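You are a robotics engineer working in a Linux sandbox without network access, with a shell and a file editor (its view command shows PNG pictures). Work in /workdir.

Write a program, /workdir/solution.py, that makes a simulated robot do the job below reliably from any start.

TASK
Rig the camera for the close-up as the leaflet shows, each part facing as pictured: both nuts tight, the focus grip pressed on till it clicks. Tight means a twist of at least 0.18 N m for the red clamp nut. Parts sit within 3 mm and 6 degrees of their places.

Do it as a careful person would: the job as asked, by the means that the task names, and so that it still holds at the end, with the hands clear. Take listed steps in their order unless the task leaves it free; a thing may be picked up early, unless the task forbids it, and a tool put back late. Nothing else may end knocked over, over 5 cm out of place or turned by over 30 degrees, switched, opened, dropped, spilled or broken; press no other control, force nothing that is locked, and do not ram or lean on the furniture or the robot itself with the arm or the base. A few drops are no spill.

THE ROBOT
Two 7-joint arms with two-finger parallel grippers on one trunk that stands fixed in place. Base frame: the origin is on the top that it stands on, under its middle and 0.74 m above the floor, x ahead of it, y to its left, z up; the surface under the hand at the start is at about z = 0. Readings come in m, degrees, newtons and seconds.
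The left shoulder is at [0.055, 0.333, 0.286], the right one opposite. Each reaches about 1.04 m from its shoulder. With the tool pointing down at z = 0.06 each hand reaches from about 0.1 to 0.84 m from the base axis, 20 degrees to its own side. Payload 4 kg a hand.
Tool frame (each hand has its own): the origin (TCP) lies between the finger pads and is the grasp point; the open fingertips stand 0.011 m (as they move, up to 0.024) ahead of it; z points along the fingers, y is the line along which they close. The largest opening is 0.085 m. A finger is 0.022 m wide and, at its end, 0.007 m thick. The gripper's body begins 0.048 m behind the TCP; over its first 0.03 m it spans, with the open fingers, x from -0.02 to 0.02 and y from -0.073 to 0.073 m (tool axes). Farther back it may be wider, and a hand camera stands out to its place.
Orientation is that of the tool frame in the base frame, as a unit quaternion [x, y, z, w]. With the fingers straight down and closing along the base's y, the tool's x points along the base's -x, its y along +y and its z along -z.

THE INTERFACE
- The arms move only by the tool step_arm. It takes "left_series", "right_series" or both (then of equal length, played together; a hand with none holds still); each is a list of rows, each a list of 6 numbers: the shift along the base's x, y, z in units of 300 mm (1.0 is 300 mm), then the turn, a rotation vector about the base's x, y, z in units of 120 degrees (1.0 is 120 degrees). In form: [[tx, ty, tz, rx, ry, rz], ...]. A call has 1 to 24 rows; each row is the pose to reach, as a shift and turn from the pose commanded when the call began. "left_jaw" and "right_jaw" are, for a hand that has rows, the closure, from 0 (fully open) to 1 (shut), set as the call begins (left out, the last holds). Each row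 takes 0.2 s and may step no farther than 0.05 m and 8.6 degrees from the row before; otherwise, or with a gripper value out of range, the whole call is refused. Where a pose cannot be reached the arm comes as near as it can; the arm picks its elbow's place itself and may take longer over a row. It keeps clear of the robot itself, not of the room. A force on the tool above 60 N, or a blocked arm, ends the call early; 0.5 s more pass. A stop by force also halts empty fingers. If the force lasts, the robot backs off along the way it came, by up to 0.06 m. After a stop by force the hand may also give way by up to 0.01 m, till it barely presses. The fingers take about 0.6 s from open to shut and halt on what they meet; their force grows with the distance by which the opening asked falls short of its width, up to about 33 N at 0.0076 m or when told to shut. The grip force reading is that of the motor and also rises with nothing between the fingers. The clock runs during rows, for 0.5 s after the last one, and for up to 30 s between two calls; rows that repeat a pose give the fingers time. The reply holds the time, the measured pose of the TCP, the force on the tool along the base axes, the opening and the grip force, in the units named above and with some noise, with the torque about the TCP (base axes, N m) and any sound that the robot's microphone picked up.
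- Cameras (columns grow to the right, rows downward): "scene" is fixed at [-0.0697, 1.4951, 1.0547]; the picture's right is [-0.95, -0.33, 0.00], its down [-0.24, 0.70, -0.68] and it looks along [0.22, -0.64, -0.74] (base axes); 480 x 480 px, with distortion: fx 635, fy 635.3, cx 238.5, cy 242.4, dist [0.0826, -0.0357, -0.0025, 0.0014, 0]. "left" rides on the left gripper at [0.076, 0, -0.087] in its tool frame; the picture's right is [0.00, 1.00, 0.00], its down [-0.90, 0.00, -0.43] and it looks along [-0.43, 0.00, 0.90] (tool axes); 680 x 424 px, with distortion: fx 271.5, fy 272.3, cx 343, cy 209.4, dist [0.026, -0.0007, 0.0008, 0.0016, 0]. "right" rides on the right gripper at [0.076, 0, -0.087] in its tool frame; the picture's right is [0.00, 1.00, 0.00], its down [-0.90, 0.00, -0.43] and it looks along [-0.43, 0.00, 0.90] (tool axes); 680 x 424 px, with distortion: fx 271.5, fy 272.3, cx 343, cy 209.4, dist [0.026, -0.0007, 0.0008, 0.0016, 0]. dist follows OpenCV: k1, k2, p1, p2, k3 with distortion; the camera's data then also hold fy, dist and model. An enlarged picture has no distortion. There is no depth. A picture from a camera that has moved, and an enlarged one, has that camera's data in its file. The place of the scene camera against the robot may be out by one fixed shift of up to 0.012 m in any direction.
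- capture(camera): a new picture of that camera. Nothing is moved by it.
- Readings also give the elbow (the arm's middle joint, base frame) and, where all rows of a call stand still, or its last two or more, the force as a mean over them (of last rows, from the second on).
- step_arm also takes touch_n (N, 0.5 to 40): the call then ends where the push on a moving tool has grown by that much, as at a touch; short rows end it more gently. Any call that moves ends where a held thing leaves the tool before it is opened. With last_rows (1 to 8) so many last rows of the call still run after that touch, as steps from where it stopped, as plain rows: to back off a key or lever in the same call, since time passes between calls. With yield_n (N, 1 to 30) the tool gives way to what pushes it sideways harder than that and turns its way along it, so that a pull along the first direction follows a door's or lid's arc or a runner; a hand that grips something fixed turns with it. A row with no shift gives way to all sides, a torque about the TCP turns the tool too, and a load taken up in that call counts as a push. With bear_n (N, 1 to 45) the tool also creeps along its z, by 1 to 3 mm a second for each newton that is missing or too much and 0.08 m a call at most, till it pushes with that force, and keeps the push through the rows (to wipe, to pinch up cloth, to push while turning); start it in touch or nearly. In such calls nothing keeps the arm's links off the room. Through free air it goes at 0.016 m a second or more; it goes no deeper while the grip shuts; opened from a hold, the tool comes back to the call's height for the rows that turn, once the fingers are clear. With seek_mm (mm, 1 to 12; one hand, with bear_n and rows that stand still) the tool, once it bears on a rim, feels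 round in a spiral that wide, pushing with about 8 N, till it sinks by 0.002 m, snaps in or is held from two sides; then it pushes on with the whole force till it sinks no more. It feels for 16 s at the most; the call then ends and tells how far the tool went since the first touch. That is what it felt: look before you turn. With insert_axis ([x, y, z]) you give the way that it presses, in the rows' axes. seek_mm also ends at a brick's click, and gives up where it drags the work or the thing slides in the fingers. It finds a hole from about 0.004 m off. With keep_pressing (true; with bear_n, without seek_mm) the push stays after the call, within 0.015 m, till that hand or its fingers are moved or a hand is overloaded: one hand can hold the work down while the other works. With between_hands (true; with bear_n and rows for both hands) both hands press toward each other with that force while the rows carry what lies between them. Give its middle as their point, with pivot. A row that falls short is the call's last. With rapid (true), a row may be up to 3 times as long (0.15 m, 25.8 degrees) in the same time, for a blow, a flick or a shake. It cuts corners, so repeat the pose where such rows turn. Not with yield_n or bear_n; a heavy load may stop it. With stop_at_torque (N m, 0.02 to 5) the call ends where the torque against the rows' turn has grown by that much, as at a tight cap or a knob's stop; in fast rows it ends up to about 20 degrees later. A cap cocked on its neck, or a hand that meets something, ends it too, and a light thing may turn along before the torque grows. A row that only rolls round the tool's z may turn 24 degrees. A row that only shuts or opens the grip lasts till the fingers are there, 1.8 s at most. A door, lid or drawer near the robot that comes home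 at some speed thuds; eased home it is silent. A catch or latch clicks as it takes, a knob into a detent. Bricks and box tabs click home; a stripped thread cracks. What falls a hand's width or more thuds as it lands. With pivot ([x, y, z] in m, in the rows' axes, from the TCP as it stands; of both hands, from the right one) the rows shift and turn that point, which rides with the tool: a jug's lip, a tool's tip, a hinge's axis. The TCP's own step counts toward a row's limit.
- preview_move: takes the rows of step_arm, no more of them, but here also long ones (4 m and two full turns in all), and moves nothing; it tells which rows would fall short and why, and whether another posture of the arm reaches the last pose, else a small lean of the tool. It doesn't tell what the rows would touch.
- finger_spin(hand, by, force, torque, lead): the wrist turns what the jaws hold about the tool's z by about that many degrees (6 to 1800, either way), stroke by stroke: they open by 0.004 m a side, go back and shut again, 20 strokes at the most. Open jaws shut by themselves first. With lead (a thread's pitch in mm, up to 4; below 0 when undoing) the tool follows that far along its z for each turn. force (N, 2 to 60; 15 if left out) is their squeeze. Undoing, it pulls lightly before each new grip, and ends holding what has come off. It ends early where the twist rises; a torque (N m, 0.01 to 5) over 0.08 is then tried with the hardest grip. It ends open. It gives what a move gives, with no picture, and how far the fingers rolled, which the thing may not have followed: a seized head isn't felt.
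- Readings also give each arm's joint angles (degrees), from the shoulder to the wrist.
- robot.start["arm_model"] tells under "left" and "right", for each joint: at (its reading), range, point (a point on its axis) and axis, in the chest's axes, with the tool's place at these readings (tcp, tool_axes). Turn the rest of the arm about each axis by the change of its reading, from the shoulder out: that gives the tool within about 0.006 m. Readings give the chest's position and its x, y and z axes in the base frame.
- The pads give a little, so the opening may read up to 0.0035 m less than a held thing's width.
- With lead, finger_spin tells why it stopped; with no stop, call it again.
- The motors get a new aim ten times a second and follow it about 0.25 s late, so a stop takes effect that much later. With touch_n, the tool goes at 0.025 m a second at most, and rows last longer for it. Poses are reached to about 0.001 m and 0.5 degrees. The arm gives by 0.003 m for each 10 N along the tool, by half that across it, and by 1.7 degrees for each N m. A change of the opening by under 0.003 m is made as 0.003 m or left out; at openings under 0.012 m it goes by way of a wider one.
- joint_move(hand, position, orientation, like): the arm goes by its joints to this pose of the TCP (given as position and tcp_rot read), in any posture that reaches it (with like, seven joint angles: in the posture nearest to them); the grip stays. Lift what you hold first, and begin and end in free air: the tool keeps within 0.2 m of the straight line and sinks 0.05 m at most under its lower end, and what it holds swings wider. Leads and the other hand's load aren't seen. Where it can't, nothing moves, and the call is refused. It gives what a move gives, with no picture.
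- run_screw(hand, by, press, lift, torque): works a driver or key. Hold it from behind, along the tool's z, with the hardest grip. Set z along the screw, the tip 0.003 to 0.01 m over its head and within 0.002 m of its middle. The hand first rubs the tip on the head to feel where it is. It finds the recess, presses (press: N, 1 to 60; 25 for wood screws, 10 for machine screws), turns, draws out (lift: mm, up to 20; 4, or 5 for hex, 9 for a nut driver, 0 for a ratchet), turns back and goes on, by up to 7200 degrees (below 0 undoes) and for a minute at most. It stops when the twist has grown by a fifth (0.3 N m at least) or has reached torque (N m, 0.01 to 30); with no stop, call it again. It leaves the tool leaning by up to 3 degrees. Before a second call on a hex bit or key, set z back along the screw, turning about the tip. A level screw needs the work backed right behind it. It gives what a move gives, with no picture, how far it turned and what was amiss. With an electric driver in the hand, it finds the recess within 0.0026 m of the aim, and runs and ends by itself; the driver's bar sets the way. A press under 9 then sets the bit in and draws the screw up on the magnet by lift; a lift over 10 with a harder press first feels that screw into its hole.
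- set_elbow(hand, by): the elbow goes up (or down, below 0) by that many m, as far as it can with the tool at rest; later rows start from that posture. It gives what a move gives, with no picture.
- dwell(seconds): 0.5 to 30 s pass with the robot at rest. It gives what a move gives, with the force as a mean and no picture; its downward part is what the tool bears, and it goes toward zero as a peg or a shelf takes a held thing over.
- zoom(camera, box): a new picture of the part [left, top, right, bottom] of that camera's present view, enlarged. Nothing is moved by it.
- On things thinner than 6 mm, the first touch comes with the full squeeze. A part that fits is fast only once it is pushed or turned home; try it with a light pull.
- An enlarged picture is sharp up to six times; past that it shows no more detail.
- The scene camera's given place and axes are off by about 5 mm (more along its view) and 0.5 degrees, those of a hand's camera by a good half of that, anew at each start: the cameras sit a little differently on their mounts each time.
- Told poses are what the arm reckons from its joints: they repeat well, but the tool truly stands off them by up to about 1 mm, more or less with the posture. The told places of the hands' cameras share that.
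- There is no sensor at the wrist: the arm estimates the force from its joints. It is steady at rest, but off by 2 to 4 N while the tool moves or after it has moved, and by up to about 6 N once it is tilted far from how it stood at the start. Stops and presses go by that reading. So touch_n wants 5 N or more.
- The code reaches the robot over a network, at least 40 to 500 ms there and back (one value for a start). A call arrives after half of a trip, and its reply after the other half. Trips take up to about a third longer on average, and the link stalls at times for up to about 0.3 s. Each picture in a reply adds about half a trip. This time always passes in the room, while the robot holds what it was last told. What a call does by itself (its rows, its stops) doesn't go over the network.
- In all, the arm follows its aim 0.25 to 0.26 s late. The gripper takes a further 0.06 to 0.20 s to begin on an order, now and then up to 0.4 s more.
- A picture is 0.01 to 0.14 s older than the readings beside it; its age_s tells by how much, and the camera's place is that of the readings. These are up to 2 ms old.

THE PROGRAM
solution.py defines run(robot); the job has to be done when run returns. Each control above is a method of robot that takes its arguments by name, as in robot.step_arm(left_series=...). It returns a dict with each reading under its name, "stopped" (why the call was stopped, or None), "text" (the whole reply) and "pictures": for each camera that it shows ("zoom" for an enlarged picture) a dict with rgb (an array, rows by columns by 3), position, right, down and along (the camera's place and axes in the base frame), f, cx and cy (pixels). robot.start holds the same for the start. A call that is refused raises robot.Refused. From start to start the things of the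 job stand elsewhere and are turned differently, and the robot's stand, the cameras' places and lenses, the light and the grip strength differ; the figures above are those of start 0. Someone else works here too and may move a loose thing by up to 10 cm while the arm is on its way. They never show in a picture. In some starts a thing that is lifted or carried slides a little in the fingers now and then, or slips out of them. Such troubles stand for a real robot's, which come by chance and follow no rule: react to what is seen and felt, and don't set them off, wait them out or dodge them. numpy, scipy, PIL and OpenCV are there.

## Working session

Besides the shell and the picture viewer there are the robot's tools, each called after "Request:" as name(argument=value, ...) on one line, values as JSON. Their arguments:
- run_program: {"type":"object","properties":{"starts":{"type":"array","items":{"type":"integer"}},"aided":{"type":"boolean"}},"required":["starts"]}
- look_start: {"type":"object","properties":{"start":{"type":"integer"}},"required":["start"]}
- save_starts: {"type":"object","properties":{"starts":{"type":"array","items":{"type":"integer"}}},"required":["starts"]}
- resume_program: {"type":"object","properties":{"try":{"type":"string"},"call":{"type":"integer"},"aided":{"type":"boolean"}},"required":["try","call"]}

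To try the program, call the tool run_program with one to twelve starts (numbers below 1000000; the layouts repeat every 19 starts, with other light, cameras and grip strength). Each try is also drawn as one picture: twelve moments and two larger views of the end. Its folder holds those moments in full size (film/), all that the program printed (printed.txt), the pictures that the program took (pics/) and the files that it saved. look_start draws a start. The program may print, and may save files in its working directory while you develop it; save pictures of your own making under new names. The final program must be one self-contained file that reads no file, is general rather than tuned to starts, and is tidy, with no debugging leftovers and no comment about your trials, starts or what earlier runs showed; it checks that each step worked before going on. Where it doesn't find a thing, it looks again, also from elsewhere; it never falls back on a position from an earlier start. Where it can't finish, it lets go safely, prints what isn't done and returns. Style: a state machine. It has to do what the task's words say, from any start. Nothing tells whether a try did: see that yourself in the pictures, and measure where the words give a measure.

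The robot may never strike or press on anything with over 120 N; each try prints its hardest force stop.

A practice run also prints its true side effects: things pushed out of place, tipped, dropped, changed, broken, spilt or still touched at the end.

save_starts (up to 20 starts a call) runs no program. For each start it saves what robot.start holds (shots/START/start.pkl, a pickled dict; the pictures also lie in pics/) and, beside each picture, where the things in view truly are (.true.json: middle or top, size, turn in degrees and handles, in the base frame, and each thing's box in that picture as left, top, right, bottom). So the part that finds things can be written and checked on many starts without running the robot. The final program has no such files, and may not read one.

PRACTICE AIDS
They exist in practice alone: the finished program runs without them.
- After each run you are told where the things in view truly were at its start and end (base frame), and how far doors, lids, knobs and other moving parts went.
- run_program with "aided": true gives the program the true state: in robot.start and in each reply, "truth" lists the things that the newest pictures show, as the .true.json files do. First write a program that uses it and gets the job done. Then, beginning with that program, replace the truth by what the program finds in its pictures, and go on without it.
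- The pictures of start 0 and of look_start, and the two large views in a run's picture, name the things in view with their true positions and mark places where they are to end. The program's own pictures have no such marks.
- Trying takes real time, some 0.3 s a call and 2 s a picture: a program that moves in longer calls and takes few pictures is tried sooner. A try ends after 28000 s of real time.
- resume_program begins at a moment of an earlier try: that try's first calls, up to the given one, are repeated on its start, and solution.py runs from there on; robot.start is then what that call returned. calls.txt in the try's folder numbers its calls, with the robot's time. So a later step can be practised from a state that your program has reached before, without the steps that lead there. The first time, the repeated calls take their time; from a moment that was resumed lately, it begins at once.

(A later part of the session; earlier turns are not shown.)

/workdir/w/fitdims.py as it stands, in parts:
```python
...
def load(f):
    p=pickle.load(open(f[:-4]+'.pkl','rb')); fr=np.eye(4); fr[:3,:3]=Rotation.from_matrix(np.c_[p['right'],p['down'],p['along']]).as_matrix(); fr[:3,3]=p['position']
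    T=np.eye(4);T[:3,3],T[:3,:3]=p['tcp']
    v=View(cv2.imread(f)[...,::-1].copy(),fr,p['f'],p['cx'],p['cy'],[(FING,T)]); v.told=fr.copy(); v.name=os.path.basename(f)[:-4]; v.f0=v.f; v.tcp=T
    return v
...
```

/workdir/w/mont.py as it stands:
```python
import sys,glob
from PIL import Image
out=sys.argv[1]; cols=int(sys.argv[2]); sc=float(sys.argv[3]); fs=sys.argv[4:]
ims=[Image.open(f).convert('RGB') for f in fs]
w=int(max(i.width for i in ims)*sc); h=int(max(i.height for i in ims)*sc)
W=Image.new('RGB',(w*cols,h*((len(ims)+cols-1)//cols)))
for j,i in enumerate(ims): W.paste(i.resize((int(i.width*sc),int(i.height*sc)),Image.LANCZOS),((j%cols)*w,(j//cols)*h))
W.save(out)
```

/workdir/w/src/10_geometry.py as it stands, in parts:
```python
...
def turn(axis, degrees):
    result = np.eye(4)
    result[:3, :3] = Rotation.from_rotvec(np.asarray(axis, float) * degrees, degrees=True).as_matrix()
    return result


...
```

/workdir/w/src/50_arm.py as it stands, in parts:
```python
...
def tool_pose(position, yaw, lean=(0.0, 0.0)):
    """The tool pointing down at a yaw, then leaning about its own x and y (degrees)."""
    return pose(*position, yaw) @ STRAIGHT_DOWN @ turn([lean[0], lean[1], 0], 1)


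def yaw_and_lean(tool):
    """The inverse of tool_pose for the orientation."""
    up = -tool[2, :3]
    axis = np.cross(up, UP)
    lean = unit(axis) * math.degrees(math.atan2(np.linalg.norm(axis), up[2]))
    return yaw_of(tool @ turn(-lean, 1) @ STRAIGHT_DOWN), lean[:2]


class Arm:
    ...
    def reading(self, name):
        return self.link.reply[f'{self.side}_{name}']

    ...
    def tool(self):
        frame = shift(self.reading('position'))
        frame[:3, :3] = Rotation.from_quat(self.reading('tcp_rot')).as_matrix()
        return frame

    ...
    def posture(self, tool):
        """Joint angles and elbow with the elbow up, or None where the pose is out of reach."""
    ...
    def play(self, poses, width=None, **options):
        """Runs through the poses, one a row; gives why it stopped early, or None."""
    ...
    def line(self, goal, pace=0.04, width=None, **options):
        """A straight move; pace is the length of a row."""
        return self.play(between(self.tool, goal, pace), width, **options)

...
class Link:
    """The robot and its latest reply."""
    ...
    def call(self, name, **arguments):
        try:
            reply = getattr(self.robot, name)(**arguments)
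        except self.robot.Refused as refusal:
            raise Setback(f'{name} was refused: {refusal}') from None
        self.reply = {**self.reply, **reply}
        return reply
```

```bash
cd /workdir; python3 -c "
import json,glob
f=sorted(glob.glob('shots/0/pics/*.true.json'))
print(f)
for t in json.load(open(f[2]))['things']: print(t)
"; cat > w/build.sh <<'E'
#!/bin/bash
# usage: build.sh [extra files...]
cd /workdir
cat w/src/*.py "$@" > solution.py
python3 -c "import ast;ast.parse(open('solution.py').read())"
E
chmod +x w/build.sh; w/build.sh w/exp_survey.py; rm -f w/ov_*.png
```

```text
['shots/0/pics/000_left.true.json', 'shots/0/pics/000_right.true.json', 'shots/0/pics/000_scene.true.json']
{'name': 'camera sled', 'centre': [0.352, 0.66, 0.032], 'size': [0.31, 0.136, 0.064], 'yaw': -90.0, 'tilt': 0, 'foot_top_z': [0.0, 0.064], 'box': [129, 190, 228, 313]}
{'name': 'carbon rod', 'centre': [0.453, 0.66, 0.013], 'size': [0.292, 0.015, 0.015], 'yaw': -90.0, 'tilt': 6, 'foot_top_z': [0.005, 0.022], 'box': [116, 196, 178, 292]}
{'name': 'rod clamp', 'centre': [0.14, 0.715, 0.006], 'size': [0.024, 0.09, 0.012], 'yaw': 139.0, 'tilt': 0, 'foot_top_z': [0.0, 0.012], 'box': [253, 285, 295, 313]}
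{'name': 'carbon rod', 'centre': [0.498, 0.66, 0.013], 'size': [0.292, 0.015, 0.015], 'yaw': -90.0, 'tilt': 6, 'foot_top_z': [0.005, 0.022], 'box': [96, 192, 160, 287]}
{'name': 'rod clamp', 'centre': [0.151, 0.609, 0.006], 'size': [0.024, 0.09, 0.012], 'yaw': -65.0, 'tilt': 0, 'foot_top_z': [0.0, 0.012], 'box': [263, 254, 306, 269]}
{'name': 'film camera', 'centre': [0.108, 0.906, 0.041], 'size': [0.081, 0.058, 0.081], 'yaw': -152.0, 'tilt': 0, 'foot_top_z': [0.0, 0.081], 'box': [237, 346, 286, 398]}
{'name': 'macro lens', 'centre': [0.433, 0.883, 0.025], 'size': [0.064, 0.05, 0.05], 'yaw': -126.0, 'tilt': 1, 'foot_top_z': [-0.001, 0.05], 'box': [89, 300, 129, 333]}
{'name': 'filter hood', 'centre': [0.414, 0.985, 0.039], 'size': [0.048, 0.076, 0.078], 'yaw': -9.0, 'tilt': 0, 'foot_top_z': [0.0, 0.078], 'box': [64, 327, 117, 391]}
{'name': 'orange lens filter', 'centre': [0.485, 0.46, 0.047], 'size': [0.006, 0.06, 0.085], 'yaw': -90.0, 'tilt': 0, 'foot_top_z': [0.004, 0.089], 'box': [157, 154, 183, 184]}
{'name': 'green lens filter', 'centre': [0.485, 0.42, 0.047], 'size': [0.006, 0.06, 0.085], 'yaw': -90.0, 'tilt': 0, 'foot_top_z': [0.004, 0.089], 'box': [164, 144, 190, 173]}
{'name': 'memory cartridge', 'centre': [0.485, 0.34, 0.022], 'size': [0.004, 0.024, 0.036], 'yaw': -90.0, 'tilt': 0, 'foot_top_z': [0.004, 0.04], 'box': [185, 142, 194, 152]}
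{'name': 'camera battery', 'centre': [0.166, 1.007, 0.025], 'size': [0.021, 0.037, 0.05], 'yaw': 154.0, 'tilt': 0, 'foot_top_z': [0.0, 0.05], 'box': [199, 396, 224, 430]}
{'name': 'accessory bar', 'centre': [0.386, 0.401, 0.013], 'size': [0.026, 0.156, 0.025], 'yaw': 168.0, 'tilt': 0, 'foot_top_z': [0.0, 0.025], 'box': [196, 181, 218, 195]}
{'name': 'little monitor', 'centre': [0.166, 0.488, 0.026], 'size': [0.068, 0.022, 0.052], 'yaw': -73.0, 'tilt': 0, 'foot_top_z': [0.0, 0.052], 'box': [288, 198, 300, 234]}
{'name': 'camera microphone', 'centre': [0.249, 0.507, 0.021], 'size': [0.064, 0.024, 0.041], 'yaw': -88.0, 'tilt': 0, 'foot_top_z': [0.0, 0.041], 'box': [249, 201, 265, 226]}
{'name': 'camera floodlight', 'centre': [0.242, 0.283, 0.023], 'size': [0.037, 0.054, 0.046], 'yaw': -171.0, 'tilt': 0, 'foot_top_z': [0.0, 0.046], 'box': [279, 141, 296, 170]}
```

Request:
run_program(starts=[0], aided=true)

```text
start 0: the program ran to its end; ended at 33 s after 21 calls; force stops 0; side effects: none; picture: runs/007_start0/film.png
truly, at the start (base frame, m): camera sled middle [0.352, 0.66, 0.032], turned -90.0 degrees; carbon rod middle [0.453, 0.66, 0.013], turned -90.0 degrees; rod clamp middle [0.14, 0.715, 0.006], turned 139.0 degrees; carbon rod middle [0.498, 0.66, 0.013], turned -90.0 degrees; rod clamp middle [0.151, 0.609, 0.006], turned -65.0 degrees; film camera middle [0.108, 0.906, 0.041], turned -152.0 degrees; macro lens middle [0.433, 0.883, 0.025], turned -126.0 degrees; filter hood middle [0.414, 0.985, 0.039], turned -9.0 degrees; orange lens filter middle [0.485, 0.46, 0.047], turned -90.0 degrees; green lens filter middle [0.485, 0.42, 0.047], turned -90.0 degrees; memory cartridge middle [0.485, 0.34, 0.022], turned -90.0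 degrees; camera battery middle [0.166, 1.007, 0.025], turned 154.0 degrees; accessory bar middle [0.386, 0.401, 0.013], turned 168.0 degrees; little monitor middle [0.166, 0.488, 0.026], turned -73.0 degrees; camera microphone middle [0.249, 0.507, 0.021], turned -88.0 degrees; camera floodlight middle [0.242, 0.283, 0.023], turned -171.0 degrees
truly, at the end (base frame, m): camera sled middle [0.352, 0.66, 0.032], turned -90.0 degrees; carbon rod middle [0.453, 0.66, 0.013], turned -90.0 degrees; rod clamp middle [0.14, 0.715, 0.006], turned 139.0 degrees; carbon rod middle [0.498, 0.66, 0.013], turned -90.0 degrees; rod clamp middle [0.151, 0.609, 0.006], turned -65.0 degrees; film camera middle [0.108, 0.906, 0.041], turned -152.0 degrees; macro lens middle [0.433, 0.883, 0.025], turned -126.0 degrees; filter hood middle [0.414, 0.985, 0.039], turned -9.0 degrees; orange lens filter middle [0.485, 0.46, 0.047], turned -90.0 degrees; green lens filter middle [0.485, 0.42, 0.047], turned -90.0 degrees; memory cartridge middle [0.485, 0.34, 0.022], turned -90.0 degrees; camera battery middle [0.166, 1.007, 0.025], turned 154.0 degrees; accessory bar middle [0.386, 0.401, 0.013], turned 168.0 degrees; little monitor middle [0.166, 0.488, 0.026], turned -73.0 degrees; camera microphone middle [0.249, 0.507, 0.021], turned -88.0 degrees; camera floodlight middle [0.242, 0.283, 0.023], turned -171.0 degrees
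swing stopped in row 7 (right hand): the arm was blocked; the commanded pose is now the measured one [37.9, 21.6, 7.5, 69.4, -2.7, 89.4, 113.4]
swing stopped in row 8 (right hand): the arm was blocked (hand on the other arm); the commanded pose is now the measured one [0.1, 46.2, -84.3, 62.5, 54.6, 92.8, -29.7]
swing stopped in row 5 (right hand): the arm was blocked (hand on the other arm); the commanded pose is now the measured one [26.3, 25.8, -24.1, 65.4, 14.3, 81.9, -7.5]
[-16.7, -2.0, 8.4, 96.8, 0.1, 85.2, -0.1] [-25.  -2.   0.  96.  -0.  85.  -0.]
```

View /workdir/runs/007_start0/film.png

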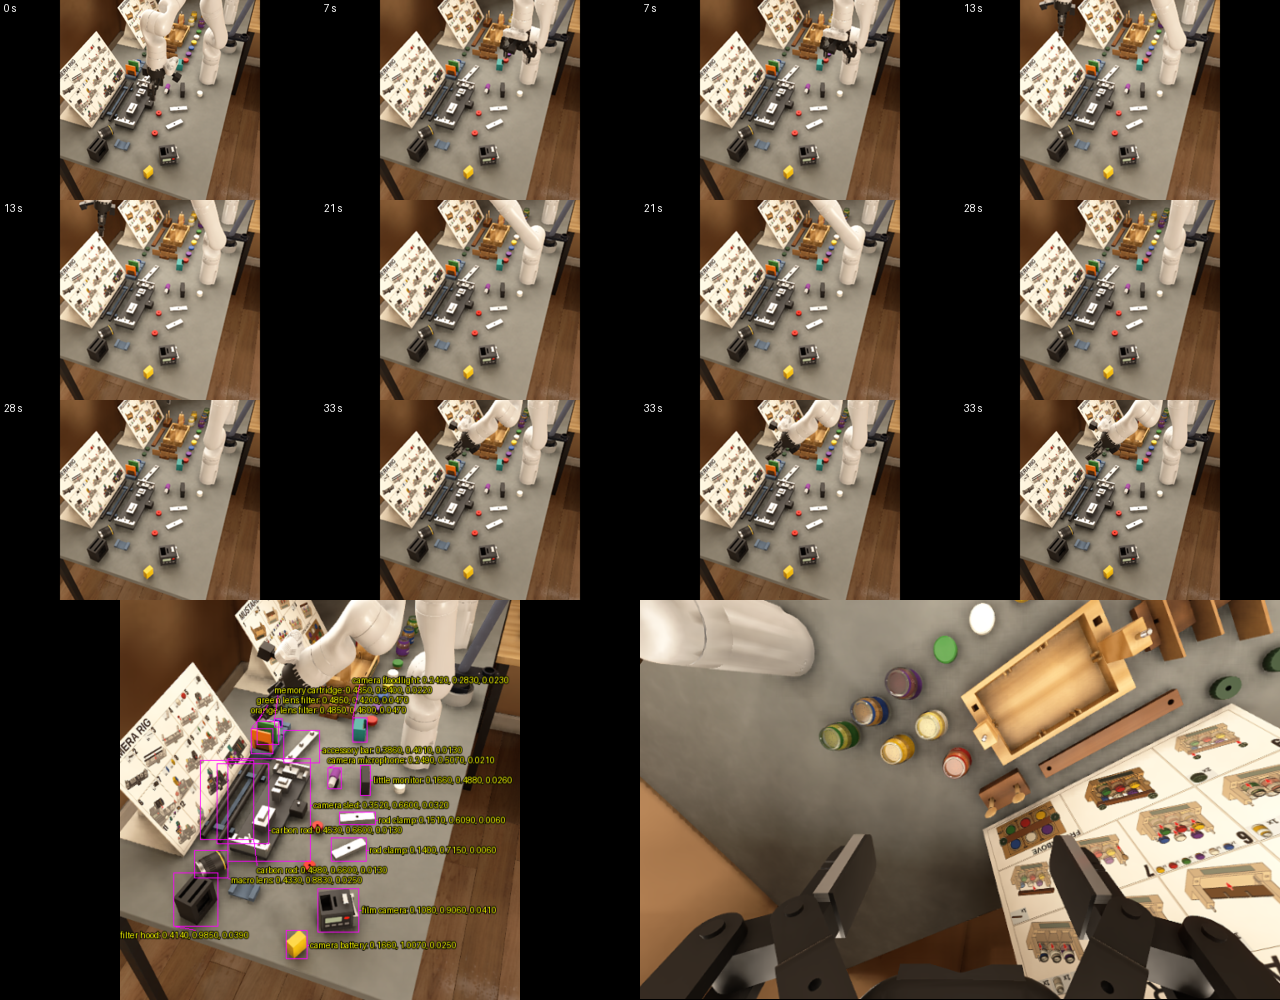

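```bash
cd /workdir; cut -c1-260 runs/007_start0/calls.txt
```

```text
1 1.3 s step_arm
2 2.3 s step_arm
3 4.1 s step_arm
4 7.3 s step_arm
5 7.3 s zoom
6 10.4 s step_arm
7 10.5 s zoom
8 12.9 s step_arm
9 13.0 s zoom
10 16.2 s step_arm
11 16.3 s zoom
12 20.6 s step_arm
13 21.2 s zoom
14 24.9 s step_arm
15 25.0 s zoom
16 27.6 s step_arm
17 27.6 s zoom
18 30.1 s step_arm
19 30.2 s zoom
20 32.9 s step_arm
21 33.0 s zoom
```

```bash
cd /workdir; ls runs/007_start0 runs/007_start0/*/ | head -80; cat runs/007_start0/printed.txt; python3 -c "
import pickle
s=pickle.load(open('shots/0/start.pkl','rb'))
print(s['text'][:3000]); print(s['arm_model']['right'])"
```

```text
runs/007_start0:
calls.txt
film
film.png
my
pics
printed.txt
solution.py

runs/007_start0/film/:
00_0s.png
01_7s.png
02_7s.png
03_13s.png
04_13s.png
05_21s.png
06_21s.png
07_28s.png
08_28s.png
09_33s.png
10_33s.png
11_33s.png

runs/007_start0/my/:
leaf.pkl
leaf.png
s0.pkl
s0.png
s1.pkl
s1.png
s2.pkl
s2.png
s3.pkl
s3.png
s4.pkl
s4.png
s5.pkl
s5.png
s6.pkl
s6.png
s7.pkl
s7.png

runs/007_start0/pics/:
000_left.json
000_left.png
000_right.json
000_right.png
000_scene.json
000_scene.png
006_zoom.json
006_zoom.png
008_zoom.json
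008_zoom.png
011_zoom.json
011_zoom.png
013_zoom.json
013_zoom.png
016_zoom.json
016_zoom.png
018_zoom.json
018_zoom.png
021_zoom.json
021_zoom.png
023_zoom.json
023_zoom.png
026_zoom.json
026_zoom.png
swing stopped in row 7 (right hand): the arm was blocked; the commanded pose is now the measured one [37.9, 21.6, 7.5, 69.4, -2.7, 89.4, 113.4]
swing stopped in row 8 (right hand): the arm was blocked (hand on the other arm); the commanded pose is now the measured one [0.1, 46.2, -84.3, 62.5, 54.6, 92.8, -29.7]
swing stopped in row 5 (right hand): the arm was blocked (hand on the other arm); the commanded pose is now the measured one [26.3, 25.8, -24.1, 65.4, 14.3, 81.9, -7.5]
[-16.7, -2.0, 8.4, 96.8, 0.1, 85.2, -0.1] [-25.  -2.   0.  96.  -0.  85.  -0.]
time_s: 0.0
left_position: [0.2054, 0.7809, 0.2866]
left_tcp_rot: [0.0, 1.0, 0.0, 0.0]
left_wrist_force: [0.0, 0.0, 0.0]
left_wrist_torque: [0.0, 0.0, 0.0]
left_grip_width: 0.0853
left_grip_force: 0.0
left_joint angles: [-62.0, 23.7, 15.6, 80.6, -6.4, 76.5, -102.1]
left_elbow: [0.1349, 0.4839, 0.6698]
right_position: [0.3744, 0.0382, 0.3264]
right_tcp_rot: [0.001, 1.0, 0.0, 0.0]
right_wrist_force: [0.0, 0.0, 0.0]
right_wrist_torque: [0.0, 0.0, 0.0]
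right_grip_width: 0.0853
right_grip_force: 0.1
right_joint angles: [49.0, 24.1, -0.6, 72.1, 0.2, 83.8, 130.4]
right_elbow: [0.1769, -0.2041, 0.6702]
chest position: [0.0002, 0.0001, 0.2856]
chest axes: [[1.0, 0.0, 0.0], [0.0, 1.0, 0.0], [0.0, 0.0, 1.0]]
{'at': [49.0, 24.14, -0.56, 72.09, 0.25, 83.82, 130.39], 'range': [[-175.0, 175.0], [-126.0, 126.0], [-175.0, 175.0], [2.0, 145.0], [-175.0, 175.0], [-117.0, 117.0], [-175.0, 175.0]], 'point': [[0.06, -0.33, -0.1283], [0.0641, -0.3335, 0.0], [0.1253, -0.2728, 0.192], [0.1769, -0.2037, 0.384], [0.3065, -0.0419, 0.3615], [0.3747, 0.0383, 0.35], [0.3745, 0.0383, 0.1825]], 'axis': [[0.0, 0.0, 1.0], [-0.7547, 0.6561, 0.0], [-0.2683, -0.3086, -0.9126], [-0.7605, 0.6493, 0.004], [-0.6451, -0.7563, 0.1084], [-0.7608, 0.6489, -0.0003], [0.0003, 0.0007, 1.0]], 'slides': [False, False, False, False, False, False, False], 'tcp': [0.3745, 0.0382, 0.0405], 'tool_axes': [[-1.0, 0.0012, 0.0003], [0.0012, 1.0, -0.0007], [-0.0003, -0.0007, -1.0]]}
```

```bash
cd /workdir; cat > w/exp_t.py <<'E'

def polar(arm, r, az, z, roll=0, lean=0):
    return tool_pose([*(arm.shoulder[:2] + r * np.array([math.cos(math.radians(az)), math.sin(math.radians(az))])), z], az + 180 + roll, (0, lean))
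def swing(arm, goal, pace=.044, ang=7.5):
    a = arm.tool
    def co(t):
        d = t[:2, 3] - arm.shoulder[:2]; y, l = yaw_and_lean(t)
        return np.r_[np.hypot(*d), math.degrees(math.atan2(d[1], d[0])), t[2, 3], y, l]
    c0, c1 = co(a), co(goal)
    q0 = arm.posture(a)[0][6]; q0 += round((arm.reading('joint angles')[6] - q0) / 360) * 360
    q1 = arm.posture(goal)[0][6]
    want = c0[3] + (c1[1] - c0[1]) - arm.sign * (q1 - q0)
    c1[3] += round((want - c1[3]) / 360) * 360
    print('from', c0.round(2), 'to', c1.round(2), q0, q1)
    n = int(max(np.hypot(np.hypot(c1[0] - c0[0], c1[2] - c0[2]), math.radians(c1[1] - c0[1]) * max(c0[0], c1[0])) / pace, np.linalg.norm(c1[3:] - c0[3:]) / ang)) + 1
    P = []
    for i in range(n):
        c = c0 + (c1 - c0) * (i + 1) / n
        P.append(tool_pose([*(arm.shoulder[:2] + c[0] * np.array([math.cos(math.radians(c[1])), math.sin(math.radians(c[1]))])), c[2]], c[3], c[4:]))
    r = arm.play(P)
    print('swing', r, n, arm.reading('joint angles'), co(arm.tool).round(3), arm.reading('wrist_force'))
    if r: print(arm.link.reply['text'])
def run(robot):
    link = Link(robot); L, R = Arm(link, 'left'), Arm(link, 'right')
    print(R.shoulder, L.shoulder)
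    for a in (R, L):
        t = a.tool; t[2, 3] = 0.36; print(a.line(t), a.tool[:3,3])
    home = R.tool
    swing(R, polar(R, 0.38, -60, 0.38))
    link.call('capture', camera='right')
    link.call('capture', camera='scene')
    swing(R, polar(R, 0.38, -60, 0.38))
    link.call('capture', camera='right')
    swing(R, home)
    swing(R, polar(R, 0.38, -60, 0.38), .03, 5)
E
w/build.sh w/exp_t.py
```

```text
(no output)
```

Request:
run_program(starts=[0])

```text
start 0: the program ran to its end; ended at 10 s after 9 calls; force stops 0; side effects: none; picture: runs/008_start0/film.png
truly, at the start (base frame, m): camera sled middle [0.352, 0.66, 0.032], turned -90.0 degrees; carbon rod middle [0.453, 0.66, 0.013], turned -90.0 degrees; rod clamp middle [0.14, 0.715, 0.006], turned 139.0 degrees; carbon rod middle [0.498, 0.66, 0.013], turned -90.0 degrees; rod clamp middle [0.151, 0.609, 0.006], turned -65.0 degrees; film camera middle [0.108, 0.906, 0.041], turned -152.0 degrees; macro lens middle [0.433, 0.883, 0.025], turned -126.0 degrees; filter hood middle [0.414, 0.985, 0.039], turned -9.0 degrees; orange lens filter middle [0.485, 0.46, 0.047], turned -90.0 degrees; green lens filter middle [0.485, 0.42, 0.047], turned -90.0 degrees; memory cartridge middle [0.485, 0.34, 0.022], turned -90.0 degrees; camera battery middle [0.166, 1.007, 0.025], turned 154.0 degrees; accessory bar middle [0.386, 0.401, 0.013], turned 168.0 degrees; little monitor middle [0.166, 0.488, 0.026], turned -73.0 degrees; camera microphone middle [0.249, 0.507, 0.021], turned -88.0 degrees; camera floodlight middle [0.242, 0.283, 0.023], turned -171.0 degrees
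truly, at the end (base frame, m): camera sled middle [0.352, 0.66, 0.032], turned -90.0 degrees; carbon rod middle [0.453, 0.66, 0.013], turned -90.0 degrees; rod clamp middle [0.14, 0.715, 0.006], turned 139.0 degrees; carbon rod middle [0.498, 0.66, 0.013], turned -90.0 degrees; rod clamp middle [0.151, 0.609, 0.006], turned -65.0 degrees; film camera middle [0.108, 0.906, 0.041], turned -152.0 degrees; macro lens middle [0.433, 0.883, 0.025], turned -126.0 degrees; filter hood middle [0.414, 0.985, 0.039], turned -9.0 degrees; orange lens filter middle [0.485, 0.46, 0.047], turned -90.0 degrees; green lens filter middle [0.485, 0.42, 0.047], turned -90.0 degrees; memory cartridge middle [0.485, 0.34, 0.022], turned -90.0 degrees; camera battery middle [0.166, 1.007, 0.025], turned 154.0 degrees; accessory bar middle [0.386, 0.401, 0.013], turned 168.0 degrees; little monitor middle [0.166, 0.488, 0.026], turned -73.0 degrees; camera microphone middle [0.249, 0.507, 0.021], turned -88.0 degrees; camera floodlight middle [0.242, 0.283, 0.023], turned -171.0 degrees
, 0.17, 0.1]
left_grip_width: 0.0853
left_grip_force: 0.0
left_joint angles: [-61.9, 22.3, 16.8, 69.2, -6.3, 89.3, -102.4]
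left_elbow: [0.1311, 0.4751, 0.674]
right_position: [0.4463, -0.0739, 0.3612]
right_tcp_rot: [0.361, 0.933, -0.001, -0.007]
right_wrist_force: [-0.6, -0.7, -0.2]
right_wrist_torque: [0.13, -0.18, -0.2]
right_grip_width: 0.0853
right_grip_force: 0.1
right_joint angles: [37.9, 21.1, 7.7, 70.4, -3.3, 89.2, 107.1]
right_elbow: [0.184, -0.2408, 0.6779]
right joints allow a turn about the tool's z of: [320.0, -70.0]
the right forearm leant on something, up to 63 N
chest position: [0.0002, 0.0, 0.2856]
chest axes: [[1.0, -0.0002, 0.0001], [0.0002, 1.0, 0.0], [-0.0001, 0.0, 1.0]]
hardest press of base, trunk or arm so far: 59 N
stops so far: 2
stopped in row 3 (right hand): the arm was blocked (forearm on something outside); the commanded pose is now the measured one
from [  0.46  33.55   0.36 -42.31   0.4    0.71] to [ 0.48 49.53  0.36 -0.11  0.11 -0.  ] 104.54982163804891 130.3041272219858
swing None 6 [46.5, 24.3, -4.7, 66.1, 1.8, 90.0, 129.3] [ 0.485 49.495  0.359  0.115  0.114  0.344] [-0.6, -2.9, 0.7]
from [ 0.48 49.49  0.36  0.11  0.11  0.34] to [   0.38  -60.      0.38 -240.     -0.      0.  ] 130.73882390271436 -2.0566052261922727e-14
swing stopped in row 9 (right hand): the arm was blocked; the commanded pose is now the measured one 49 [37.1, 21.5, 6.2, 69.5, -2.6, 89.2, 113.6] [  0.468  33.571   0.362 -35.166   0.139   0.437] [-1.3, -1.7, 0.2]
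time_s: 10.0
left_position: [0.2059, 0.7806, 0.3603]
left_tcp_rot: [0.0, 1.0, 0.0, 0.0]
left_wrist_force: [1.2, -0.1, -1.0]
left_wrist_torque: [0.38, 0.18, 0.11]
left_grip_width: 0.0853
left_grip_force: 0.2
left_joint angles: [-61.8, 22.3, 16.8, 69.2, -6.3, 89.3, -102.5]
left_elbow: [0.1311, 0.4751, 0.674]
right_position: [0.4503, -0.071, 0.3621]
right_tcp_rot: [0.302, 0.953, 0.0, -0.004]
right_wrist_force: [-1.3, -1.7, 0.2]
right_wrist_torque: [0.37, -0.3, -0.17]
right_grip_width: 0.0853
right_grip_force: 0.1
right_joint angles: [37.1, 21.5, 6.2, 69.5, -2.6, 89.2, 113.6]
right_elbow: [0.1868, -0.241, 0.677]
right joints allow a turn about the tool's z of: [330.0, -70.0]
the right forearm leant on something, up to 18 N
chest position: [0.0002, 0.0001, 0.2856]
chest axes: [[1.0, 0.0, 0.0001], [0.0, 1.0, -0.0001], [-0.0001, 0.0001, 1.0]]
hardest press of base, trunk or arm so far: 59 N
stops so far: 3
stopped in row 9 (right hand): the arm was blocked; the commanded pose is now the measured one
```

```bash
cd /workdir; cat > w/exp_t.py <<'E'

def run(robot):
    link = Link(robot); L, R = Arm(link, 'left'), Arm(link, 'right')
    t = L.tool; t[2, 3] = 0.4; L.line(t)
    p = L.tool[:3,3]
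    # look toward the right arm, camera level
    for k,(yaw, lean) in enumerate([(100, 80), (150, 80)]):
        g = tool_pose([0.3, 0.62, 0.5], yaw, (0, lean))
        print(L.line(g), L.reading('joint angles'))
        link.call('capture', camera='left')
E
w/build.sh w/exp_t.py
```

```text
(no output)
```

Request:
run_program(starts=[0])

```text
start 0: the program ran to its end; ended at 4 s after 5 calls; force stops 0; side effects: none; picture: runs/009_start0/film.png
truly, at the start (base frame, m): camera sled middle [0.352, 0.66, 0.032], turned -90.0 degrees; carbon rod middle [0.453, 0.66, 0.013], turned -90.0 degrees; rod clamp middle [0.14, 0.715, 0.006], turned 139.0 degrees; carbon rod middle [0.498, 0.66, 0.013], turned -90.0 degrees; rod clamp middle [0.151, 0.609, 0.006], turned -65.0 degrees; film camera middle [0.108, 0.906, 0.041], turned -152.0 degrees; macro lens middle [0.433, 0.883, 0.025], turned -126.0 degrees; filter hood middle [0.414, 0.985, 0.039], turned -9.0 degrees; orange lens filter middle [0.485, 0.46, 0.047], turned -90.0 degrees; green lens filter middle [0.485, 0.42, 0.047], turned -90.0 degrees; memory cartridge middle [0.485, 0.34, 0.022], turned -90.0 degrees; camera battery middle [0.166, 1.007, 0.025], turned 154.0 degrees; accessory bar middle [0.386, 0.401, 0.013], turned 168.0 degrees; little monitor middle [0.166, 0.488, 0.026], turned -73.0 degrees; camera microphone middle [0.249, 0.507, 0.021], turned -88.0 degrees; camera floodlight middle [0.242, 0.283, 0.023], turned -171.0 degrees
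truly, at the end (base frame, m): camera sled middle [0.352, 0.66, 0.032], turned -90.0 degrees; carbon rod middle [0.453, 0.66, 0.013], turned -90.0 degrees; rod clamp middle [0.14, 0.715, 0.006], turned 139.0 degrees; carbon rod middle [0.498, 0.66, 0.013], turned -90.0 degrees; rod clamp middle [0.151, 0.609, 0.006], turned -65.0 degrees; film camera middle [0.108, 0.906, 0.041], turned -152.0 degrees; macro lens middle [0.433, 0.883, 0.025], turned -126.0 degrees; filter hood middle [0.414, 0.985, 0.039], turned -9.0 degrees; orange lens filter middle [0.485, 0.46, 0.047], turned -90.0 degrees; green lens filter middle [0.485, 0.42, 0.047], turned -90.0 degrees; memory cartridge middle [0.485, 0.34, 0.022], turned -90.0 degrees; camera battery middle [0.166, 1.007, 0.025], turned 154.0 degrees; accessory bar middle [0.386, 0.401, 0.013], turned 168.0 degrees; little monitor middle [0.166, 0.488, 0.026], turned -73.0 degrees; camera microphone middle [0.249, 0.507, 0.021], turned -88.0 degrees; camera floodlight middle [0.242, 0.283, 0.023], turned -171.0 degrees
out of reach [-65.0, 32.0, 6.2, 44.7, 0.2, 117.7, -123.2]
out of reach [-64.9, 31.9, 6.2, 44.9, 0.1, 117.6, -123.2]
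```

```bash
cd /workdir; cat > w/exp_t.py <<'E'

def run(robot):
    link = Link(robot); L, R = Arm(link, 'left'), Arm(link, 'right')
    t = L.tool; t[2, 3] = 0.4; L.line(t)
    L.line(tool_pose([0.35, 0.62, 0.42], 120))
    L.line(tool_pose([0.5, 0.5, 0.42], 180))
    for k,(p, yaw, lean) in enumerate([((0.55,0.45,0.45), 180, 60), ((0.6,0.4,0.5), 170, 110), ((0.5,0.2,0.55), 120, 110)]):
        g = tool_pose(p, yaw, (0, lean))
        print(L.line(g, 0.02), L.reading('joint angles'))
        link.call('capture', camera='left')
E
w/build.sh w/exp_t.py
```

```text
(no output)
```

Request:
run_program(starts=[0])

```text
start 0: the program ran to its end; ended at 9 s after 9 calls; force stops 0; side effects: none; picture: runs/010_start0/film.png
truly, at the start (base frame, m): camera sled middle [0.352, 0.66, 0.032], turned -90.0 degrees; carbon rod middle [0.453, 0.66, 0.013], turned -90.0 degrees; rod clamp middle [0.14, 0.715, 0.006], turned 139.0 degrees; carbon rod middle [0.498, 0.66, 0.013], turned -90.0 degrees; rod clamp middle [0.151, 0.609, 0.006], turned -65.0 degrees; film camera middle [0.108, 0.906, 0.041], turned -152.0 degrees; macro lens middle [0.433, 0.883, 0.025], turned -126.0 degrees; filter hood middle [0.414, 0.985, 0.039], turned -9.0 degrees; orange lens filter middle [0.485, 0.46, 0.047], turned -90.0 degrees; green lens filter middle [0.485, 0.42, 0.047], turned -90.0 degrees; memory cartridge middle [0.485, 0.34, 0.022], turned -90.0 degrees; camera battery middle [0.166, 1.007, 0.025], turned 154.0 degrees; accessory bar middle [0.386, 0.401, 0.013], turned 168.0 degrees; little monitor middle [0.166, 0.488, 0.026], turned -73.0 degrees; camera microphone middle [0.249, 0.507, 0.021], turned -88.0 degrees; camera floodlight middle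 [0.242, 0.283, 0.023], turned -171.0 degrees
truly, at the end (base frame, m): camera sled middle [0.352, 0.66, 0.032], turned -90.0 degrees; carbon rod middle [0.453, 0.66, 0.013], turned -90.0 degrees; rod clamp middle [0.14, 0.715, 0.006], turned 139.0 degrees; carbon rod middle [0.498, 0.66, 0.013], turned -90.0 degrees; rod clamp middle [0.151, 0.609, 0.006], turned -65.0 degrees; film camera middle [0.108, 0.906, 0.041], turned -152.0 degrees; macro lens middle [0.433, 0.883, 0.025], turned -126.0 degrees; filter hood middle [0.414, 0.985, 0.039], turned -9.0 degrees; orange lens filter middle [0.485, 0.46, 0.047], turned -90.0 degrees; green lens filter middle [0.485, 0.42, 0.047], turned -90.0 degrees; memory cartridge middle [0.485, 0.34, 0.022], turned -90.0 degrees; camera battery middle [0.166, 1.007, 0.025], turned 154.0 degrees; accessory bar middle [0.386, 0.401, 0.013], turned 168.0 degrees; little monitor middle [0.166, 0.488, 0.026], turned -73.0 degrees; camera microphone middle [0.249, 0.507, 0.021], turned -88.0 degrees; camera floodlight middle [0.242, 0.283, 0.023], turned -171.0 degrees
out of reach [-5.8, 44.5, 112.1, 72.8, -47.4, 117.4, -175.5]
out of reach [-5.3, 44.3, 112.3, 73.6, -47.5, 117.0, -175.4]
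out of reach [-5.3, 44.2, 112.2, 73.6, -47.4, 117.3, -175.4]
```

```bash
cd /workdir; cat > w/exp_t.py <<'E'

def run(robot):
    link = Link(robot); L, R = Arm(link, 'left'), Arm(link, 'right')
    t = L.tool; t[2, 3] = 0.4; L.line(t)
    L.line(tool_pose([0.35, 0.62, 0.42], -90))
    L.line(tool_pose([0.5, 0.5, 0.42], 190))
    for k,(p, yaw, lean) in enumerate([((0.6,0.45,0.5), 180, 60), ((0.7,0.4,0.65), 160, 110), ((0.6,0.25,0.7), 115, 110)]):
        g = tool_pose(p, yaw, (0, lean))
        print(L.line(g, 0.02), L.reading('joint angles'))
        link.call('capture', camera='left')
E
w/build.sh w/exp_t.py
```

```text
(no output)
```

Request:
run_program(starts=[0])

```text
start 0: the program ran to its end; ended at 16 s after 9 calls; force stops 0; side effects: none; picture: runs/011_start0/film.png
truly, at the start (base frame, m): camera sled middle [0.352, 0.66, 0.032], turned -90.0 degrees; carbon rod middle [0.453, 0.66, 0.013], turned -90.0 degrees; rod clamp middle [0.14, 0.715, 0.006], turned 139.0 degrees; carbon rod middle [0.498, 0.66, 0.013], turned -90.0 degrees; rod clamp middle [0.151, 0.609, 0.006], turned -65.0 degrees; film camera middle [0.108, 0.906, 0.041], turned -152.0 degrees; macro lens middle [0.433, 0.883, 0.025], turned -126.0 degrees; filter hood middle [0.414, 0.985, 0.039], turned -9.0 degrees; orange lens filter middle [0.485, 0.46, 0.047], turned -90.0 degrees; green lens filter middle [0.485, 0.42, 0.047], turned -90.0 degrees; memory cartridge middle [0.485, 0.34, 0.022], turned -90.0 degrees; camera battery middle [0.166, 1.007, 0.025], turned 154.0 degrees; accessory bar middle [0.386, 0.401, 0.013], turned 168.0 degrees; little monitor middle [0.166, 0.488, 0.026], turned -73.0 degrees; camera microphone middle [0.249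, 0.507, 0.021], turned -88.0 degrees; camera floodlight middle [0.242, 0.283, 0.023], turned -171.0 degrees
truly, at the end (base frame, m): camera sled middle [0.352, 0.66, 0.032], turned -90.0 degrees; carbon rod middle [0.453, 0.66, 0.013], turned -90.0 degrees; rod clamp middle [0.14, 0.715, 0.006], turned 139.0 degrees; carbon rod middle [0.498, 0.66, 0.013], turned -90.0 degrees; rod clamp middle [0.151, 0.609, 0.006], turned -65.0 degrees; film camera middle [0.108, 0.906, 0.041], turned -152.0 degrees; macro lens middle [0.433, 0.883, 0.025], turned -126.0 degrees; filter hood middle [0.414, 0.985, 0.039], turned -9.0 degrees; orange lens filter middle [0.485, 0.46, 0.047], turned -90.0 degrees; green lens filter middle [0.485, 0.42, 0.047], turned -90.0 degrees; memory cartridge middle [0.485, 0.34, 0.022], turned -90.0 degrees; camera battery middle [0.166, 1.007, 0.025], turned 154.0 degrees; accessory bar middle [0.386, 0.401, 0.013], turned 168.0 degrees; little monitor middle [0.166, 0.488, 0.026], turned -73.0 degrees; camera microphone middle [0.249, 0.507, 0.021], turned -88.0 degrees; camera floodlight middle [0.242, 0.283, 0.023], turned -171.0 degrees
None [-49.0, -1.1, -24.2, 100.3, -44.8, 31.3, 52.9]
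None [-46.4, 19.9, -29.0, 99.4, -130.8, 57.1, 143.6]
None [-47.8, 25.3, -36.6, 83.4, -97.9, 81.2, 108.2]
```

```bash
cd /workdir; ls runs/011_start0/pics; python3 w/mont.py w/a.png 2 1 runs/011_start0/pics/00[1-9]_left.png runs/011_start0/pics/01*_left.png
```

```text
000_left.json
000_left.png
000_right.json
000_right.png
000_scene.json
000_scene.png
006_left.json
006_left.png
009_left.json
009_left.png
011_left.json
011_left.png
```

View /workdir/w/a.png

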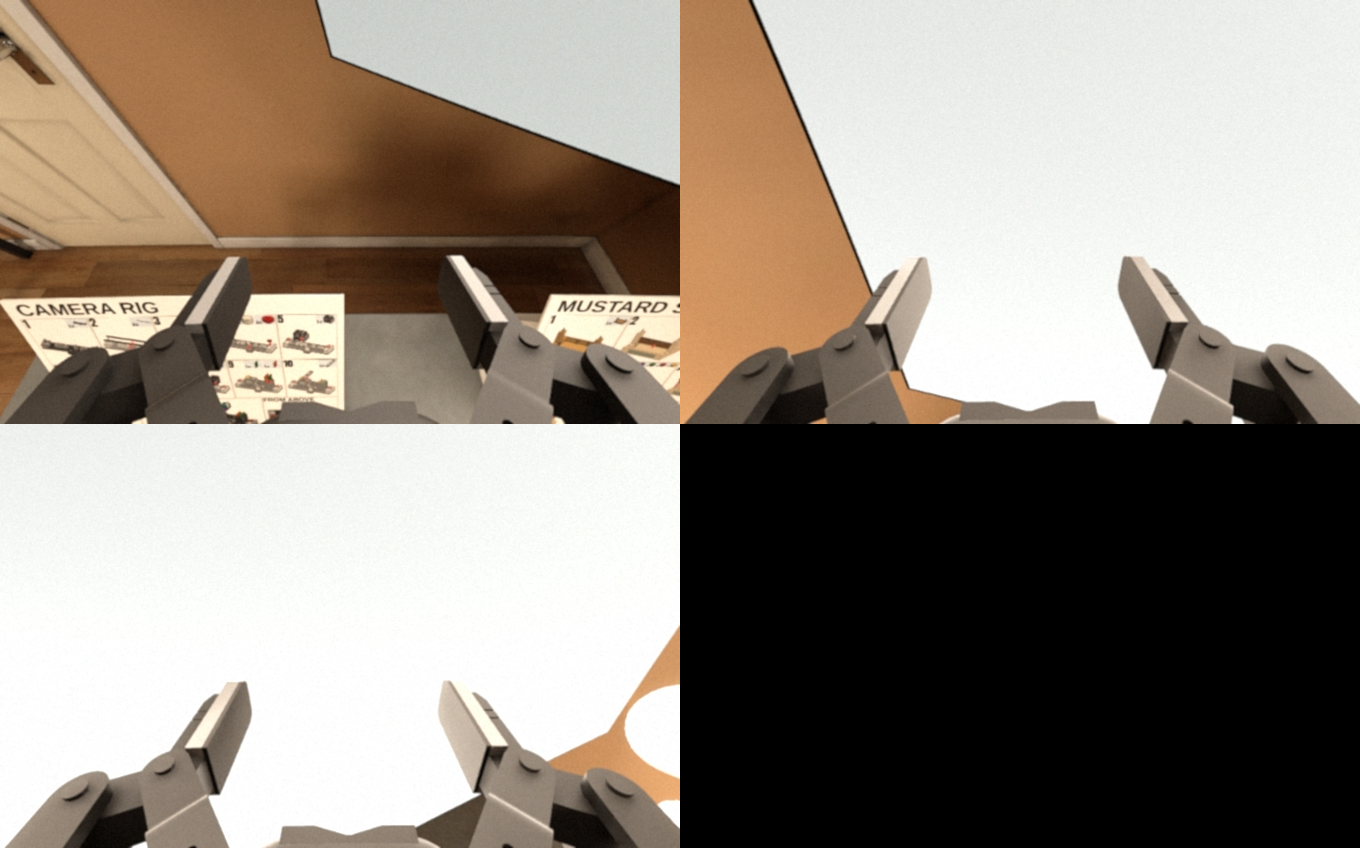

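```bash
cd /workdir; cat w/tri.py; cat runs/011_start0/pics/006_left.json; cat > /tmp/t.py <<'E'
import json,numpy as np,cv2
def ray(f,uv):
    d=json.load(open(f)); K=np.array([[d['f'],0,d['cx']],[0,d.get('fy',d['f']),d['cy']],[0,0,1]])
    p=cv2.undistortPoints(np.array([[uv]],float),K,np.array(d['dist']))[0,0]
    r=p[0]*np.array(d['right'])+p[1]*np.array(d['down'])+np.array(d['along'])
    return np.array(d['position']),r/np.linalg.norm(r)
def tri(rs):
    A=sum(np.eye(3)-np.outer(r,r) for o,r in rs); b=sum((np.eye(3)-np.outer(r,r))@o for o,r in rs)
    p=np.linalg.solve(A,b); return p,[np.linalg.norm(np.cross(p-o,r)) for o,r in rs]
P='runs/011_start0/pics/'
print(tri([ray(P+'006_left.json',(331,56)),ray(P+'009_left.json',(228,388))]))
E
python3 /tmp/t.py
```

```text
import pickle, numpy as np, sys
sys.path.insert(0,'/workdir/w')
from base import *
np.set_printoptions(precision=1,suppress=True,linewidth=150)
D='runs/005_start9/my/'
def ray(n,u,v,D=D):
    p=pickle.load(open(D+n+'.pkl','rb'))
    d=p['along']+p['right']*(u-p['cx'])/p['f']+p['down']*(v-p['cy'])/p['f']
    return p['position'],d/np.linalg.norm(d)
def tri(fr,*obs,z=None):
    A=np.zeros((3,3));b=np.zeros(3)
    for n,u,v in obs:
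        o,d=ray(n,u,v);M=np.eye(3)-np.outer(d,d);A+=M;b+=M@o
    P=np.linalg.solve(A,b) if z is None else o+d*(z/1000-o[2])/d[2]
    return Rz(-fr[2])@(P-[fr[0],fr[1],0])*1000
{"position": [0.5636, 0.4512, 0.6104], "right": [0.003, -1.0, 0.0001], "down": [-0.8275, -0.0025, -0.5614], "along": [0.5614, 0.0016, -0.8275], "f": 271.5, "cx": 343.0, "cy": 209.4, "fy": 272.3, "dist": [0.026, -0.0007, 0.0008, 0.0016, 0], "model": "radial", "age_s": 0.049}(array([1.0529192 , 0.47207707, 0.36494767]), [np.float64(0.0017759162389185575), np.float64(0.0017759162389185)])
```

```bash
cd /workdir; python3 -c "
import pickle,json
for s in range(19):
    d=pickle.load(open(f'shots/{s}/start.pkl','rb'))
    t=[t for t in json.load(open(f'shots/{s}/pics/000_scene.true.json'))['things'] if 'sled' in t['name']]
    print(s,t[0]['centre'] if t else None,d['left_position'],d['right_position'],d['left_joint angles'][6],d['right_joint angles'][6],[round(v,2) for v in d['pictures']['scene']['position']])
"; python3 w/mont.py w/a.png 7 0.42 $(for s in $(seq 0 18); do echo shots/$s/pics/000_scene.png; done)
```

```text
0 [0.352, 0.66, 0.032] [0.2054, 0.7809, 0.2866] [0.3744, 0.0382, 0.3264] -102.1 130.4 [np.float64(-0.07), np.float64(1.5), np.float64(1.05)]
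1 [0.352, 0.06, 0.032] [0.5351, 0.0954, 0.2793] [0.4585, -0.2921, 0.2887] 141.7 135.2 [np.float64(-0.23), np.float64(-0.37), np.float64(0.9)]
2 [0.352, 0.56, 0.032] [0.2116, 0.7807, 0.3033] [0.3708, 0.0626, 0.2548] -89.8 128.6 [np.float64(-0.34), np.float64(-0.25), np.float64(1.0)]
3 [0.352, 0.36, 0.032] [0.432, 0.6107, 0.2729] [0.3743, 0.0376, 0.2791] -136.0 131.1 [np.float64(0.02), np.float64(-0.29), np.float64(0.74)]
4 [0.352, 0.06, 0.032] [0.5425, 0.0228, 0.3485] [0.3583, -0.2882, 0.3543] 145.6 132.1 [np.float64(-0.03), np.float64(-0.49), np.float64(0.79)]
5 [0.352, 0.06, 0.032] [0.5406, 0.0527, 0.3272] [0.4623, -0.4234, 0.2702] 143.0 -145.8 [np.float64(-0.01), np.float64(-0.05), np.float64(1.03)]
6 [0.326, 0.359, 0.032] [0.4125, 0.5079, 0.2746] [0.3743, 0.0363, 0.2863] -143.1 132.3 [np.float64(-0.06), np.float64(-0.22), np.float64(0.76)]
7 [0.352, 0.16, 0.032] [0.4795, 0.2554, 0.2477] [0.431, -0.1601, 0.2988] 159.0 141.6 [np.float64(-0.15), np.float64(-0.26), np.float64(0.92)]
8 [0.352, 0.16, 0.032] [0.4045, 0.2195, 0.3181] [0.437, -0.1436, 0.2683] 126.7 140.5 [np.float64(-0.1), np.float64(-0.37), np.float64(0.77)]
9 [0.343, 0.071, 0.032] [0.5409, 0.0508, 0.3429] [0.4816, -0.3881, 0.2562] 143.9 -151.2 [np.float64(0.01), np.float64(0.02), np.float64(1.01)]
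10 [0.352, 0.16, 0.032] [0.4372, 0.1416, 0.3125] [0.491, -0.233, 0.2786] 144.7 142.1 [np.float64(-0.11), np.float64(-0.35), np.float64(0.91)]
11 [0.316, 0.247, 0.032] [0.4323, 0.3299, 0.2676] [0.4504, -0.0925, 0.2574] 138.5 138.0 [np.float64(0.07), np.float64(-0.19), np.float64(0.94)]
12 [0.352, 0.16, 0.032] [0.5071, 0.1958, 0.2495] [0.4446, -0.1143, 0.2626] 143.3 138.9 [np.float64(-0.15), np.float64(-0.4), np.float64(0.88)]
13 [0.352, 0.06, 0.032] [0.4506, 0.0954, 0.2615] [0.4216, -0.3436, 0.3341] 137.2 139.6 [np.float64(-0.01), np.float64(-0.09), np.float64(1.08)]
14 [0.352, 0.16, 0.032] [0.4261, 0.1726, 0.3559] [0.4412, -0.1315, 0.3408] 147.3 142.9 [np.float64(-0.06), np.float64(-0.4), np.float64(0.82)]
15 [0.322, 0.34, 0.032] [0.4668, 0.5903, 0.2675] [0.3752, 0.0182, 0.3563] -137.3 132.5 [np.float64(-0.03), np.float64(1.06), np.float64(0.64)]
16 [0.352, 0.26, 0.032] [0.5532, 0.4623, 0.2615] [0.4568, -0.049, 0.2673] -146.1 139.2 [np.float64(-0.33), np.float64(-0.45), np.float64(0.92)]
17 [0.352, 0.06, 0.032] [0.4402, 0.1332, 0.3108] [0.4566, -0.2952, 0.2722] 143.6 133.3 [np.float64(-0.21), np.float64(-0.46), np.float64(0.79)]
18 [0.352, 0.61, 0.032] [0.3721, 0.5382, 0.318] [0.3763, 0.0017, 0.3293] -140.5 133.3 [np.float64(-0.14), np.float64(1.27), np.float64(0.68)]
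```

View /workdir/w/a.png

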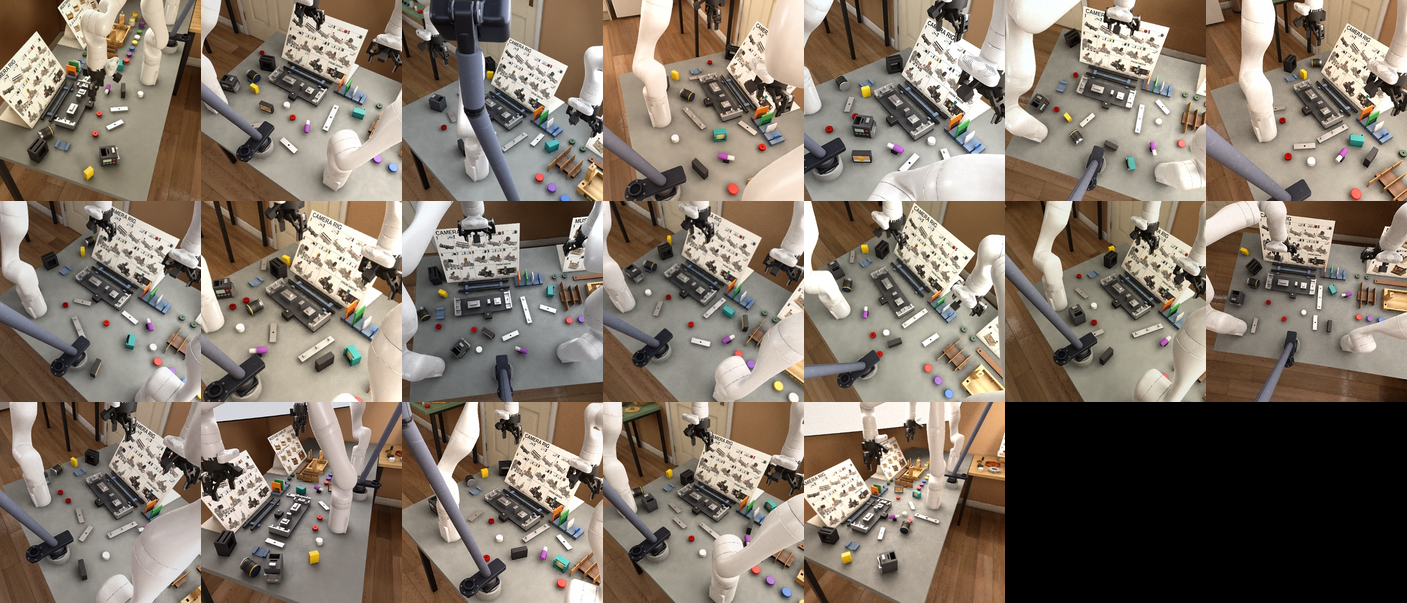

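```bash
cd /workdir; cat > w/exp_t.py <<'E'

def aim(wrist, az, el, roll=0):
    t = tool_pose([0,0,0], az + 180, (0, 90 + el)) @ turn(UP, roll)
    t[:3, 3] = np.array(wrist) + 0.31 * t[:3, 2]
    return t
def run(robot):
    link = Link(robot); L, R = Arm(link, 'left'), Arm(link, 'right')
    t = L.tool; t[2, 3] = 0.45; L.line(t)
    for w, az, el in [((0.0,0.85,0.65), -15, 15), ((0.25,0.7,0.75), -45, 15), ((0.3,0.75,0.5), -45, 25), ((0.35,0.5,0.85), -75, -5)]:
        g = aim(w, az, el)
        try:
            r = link.call('joint_move', hand='left', position=g[:3,3].tolist(), orientation=Rotation.from_matrix(g[:3,:3]).as_quat().tolist())
            print(r['stopped'], L.reading('joint angles'))
            link.call('capture', camera='left')
        except Setback as e: print(e)
E
w/build.sh w/exp_t.py
```

```text
(no output)
```

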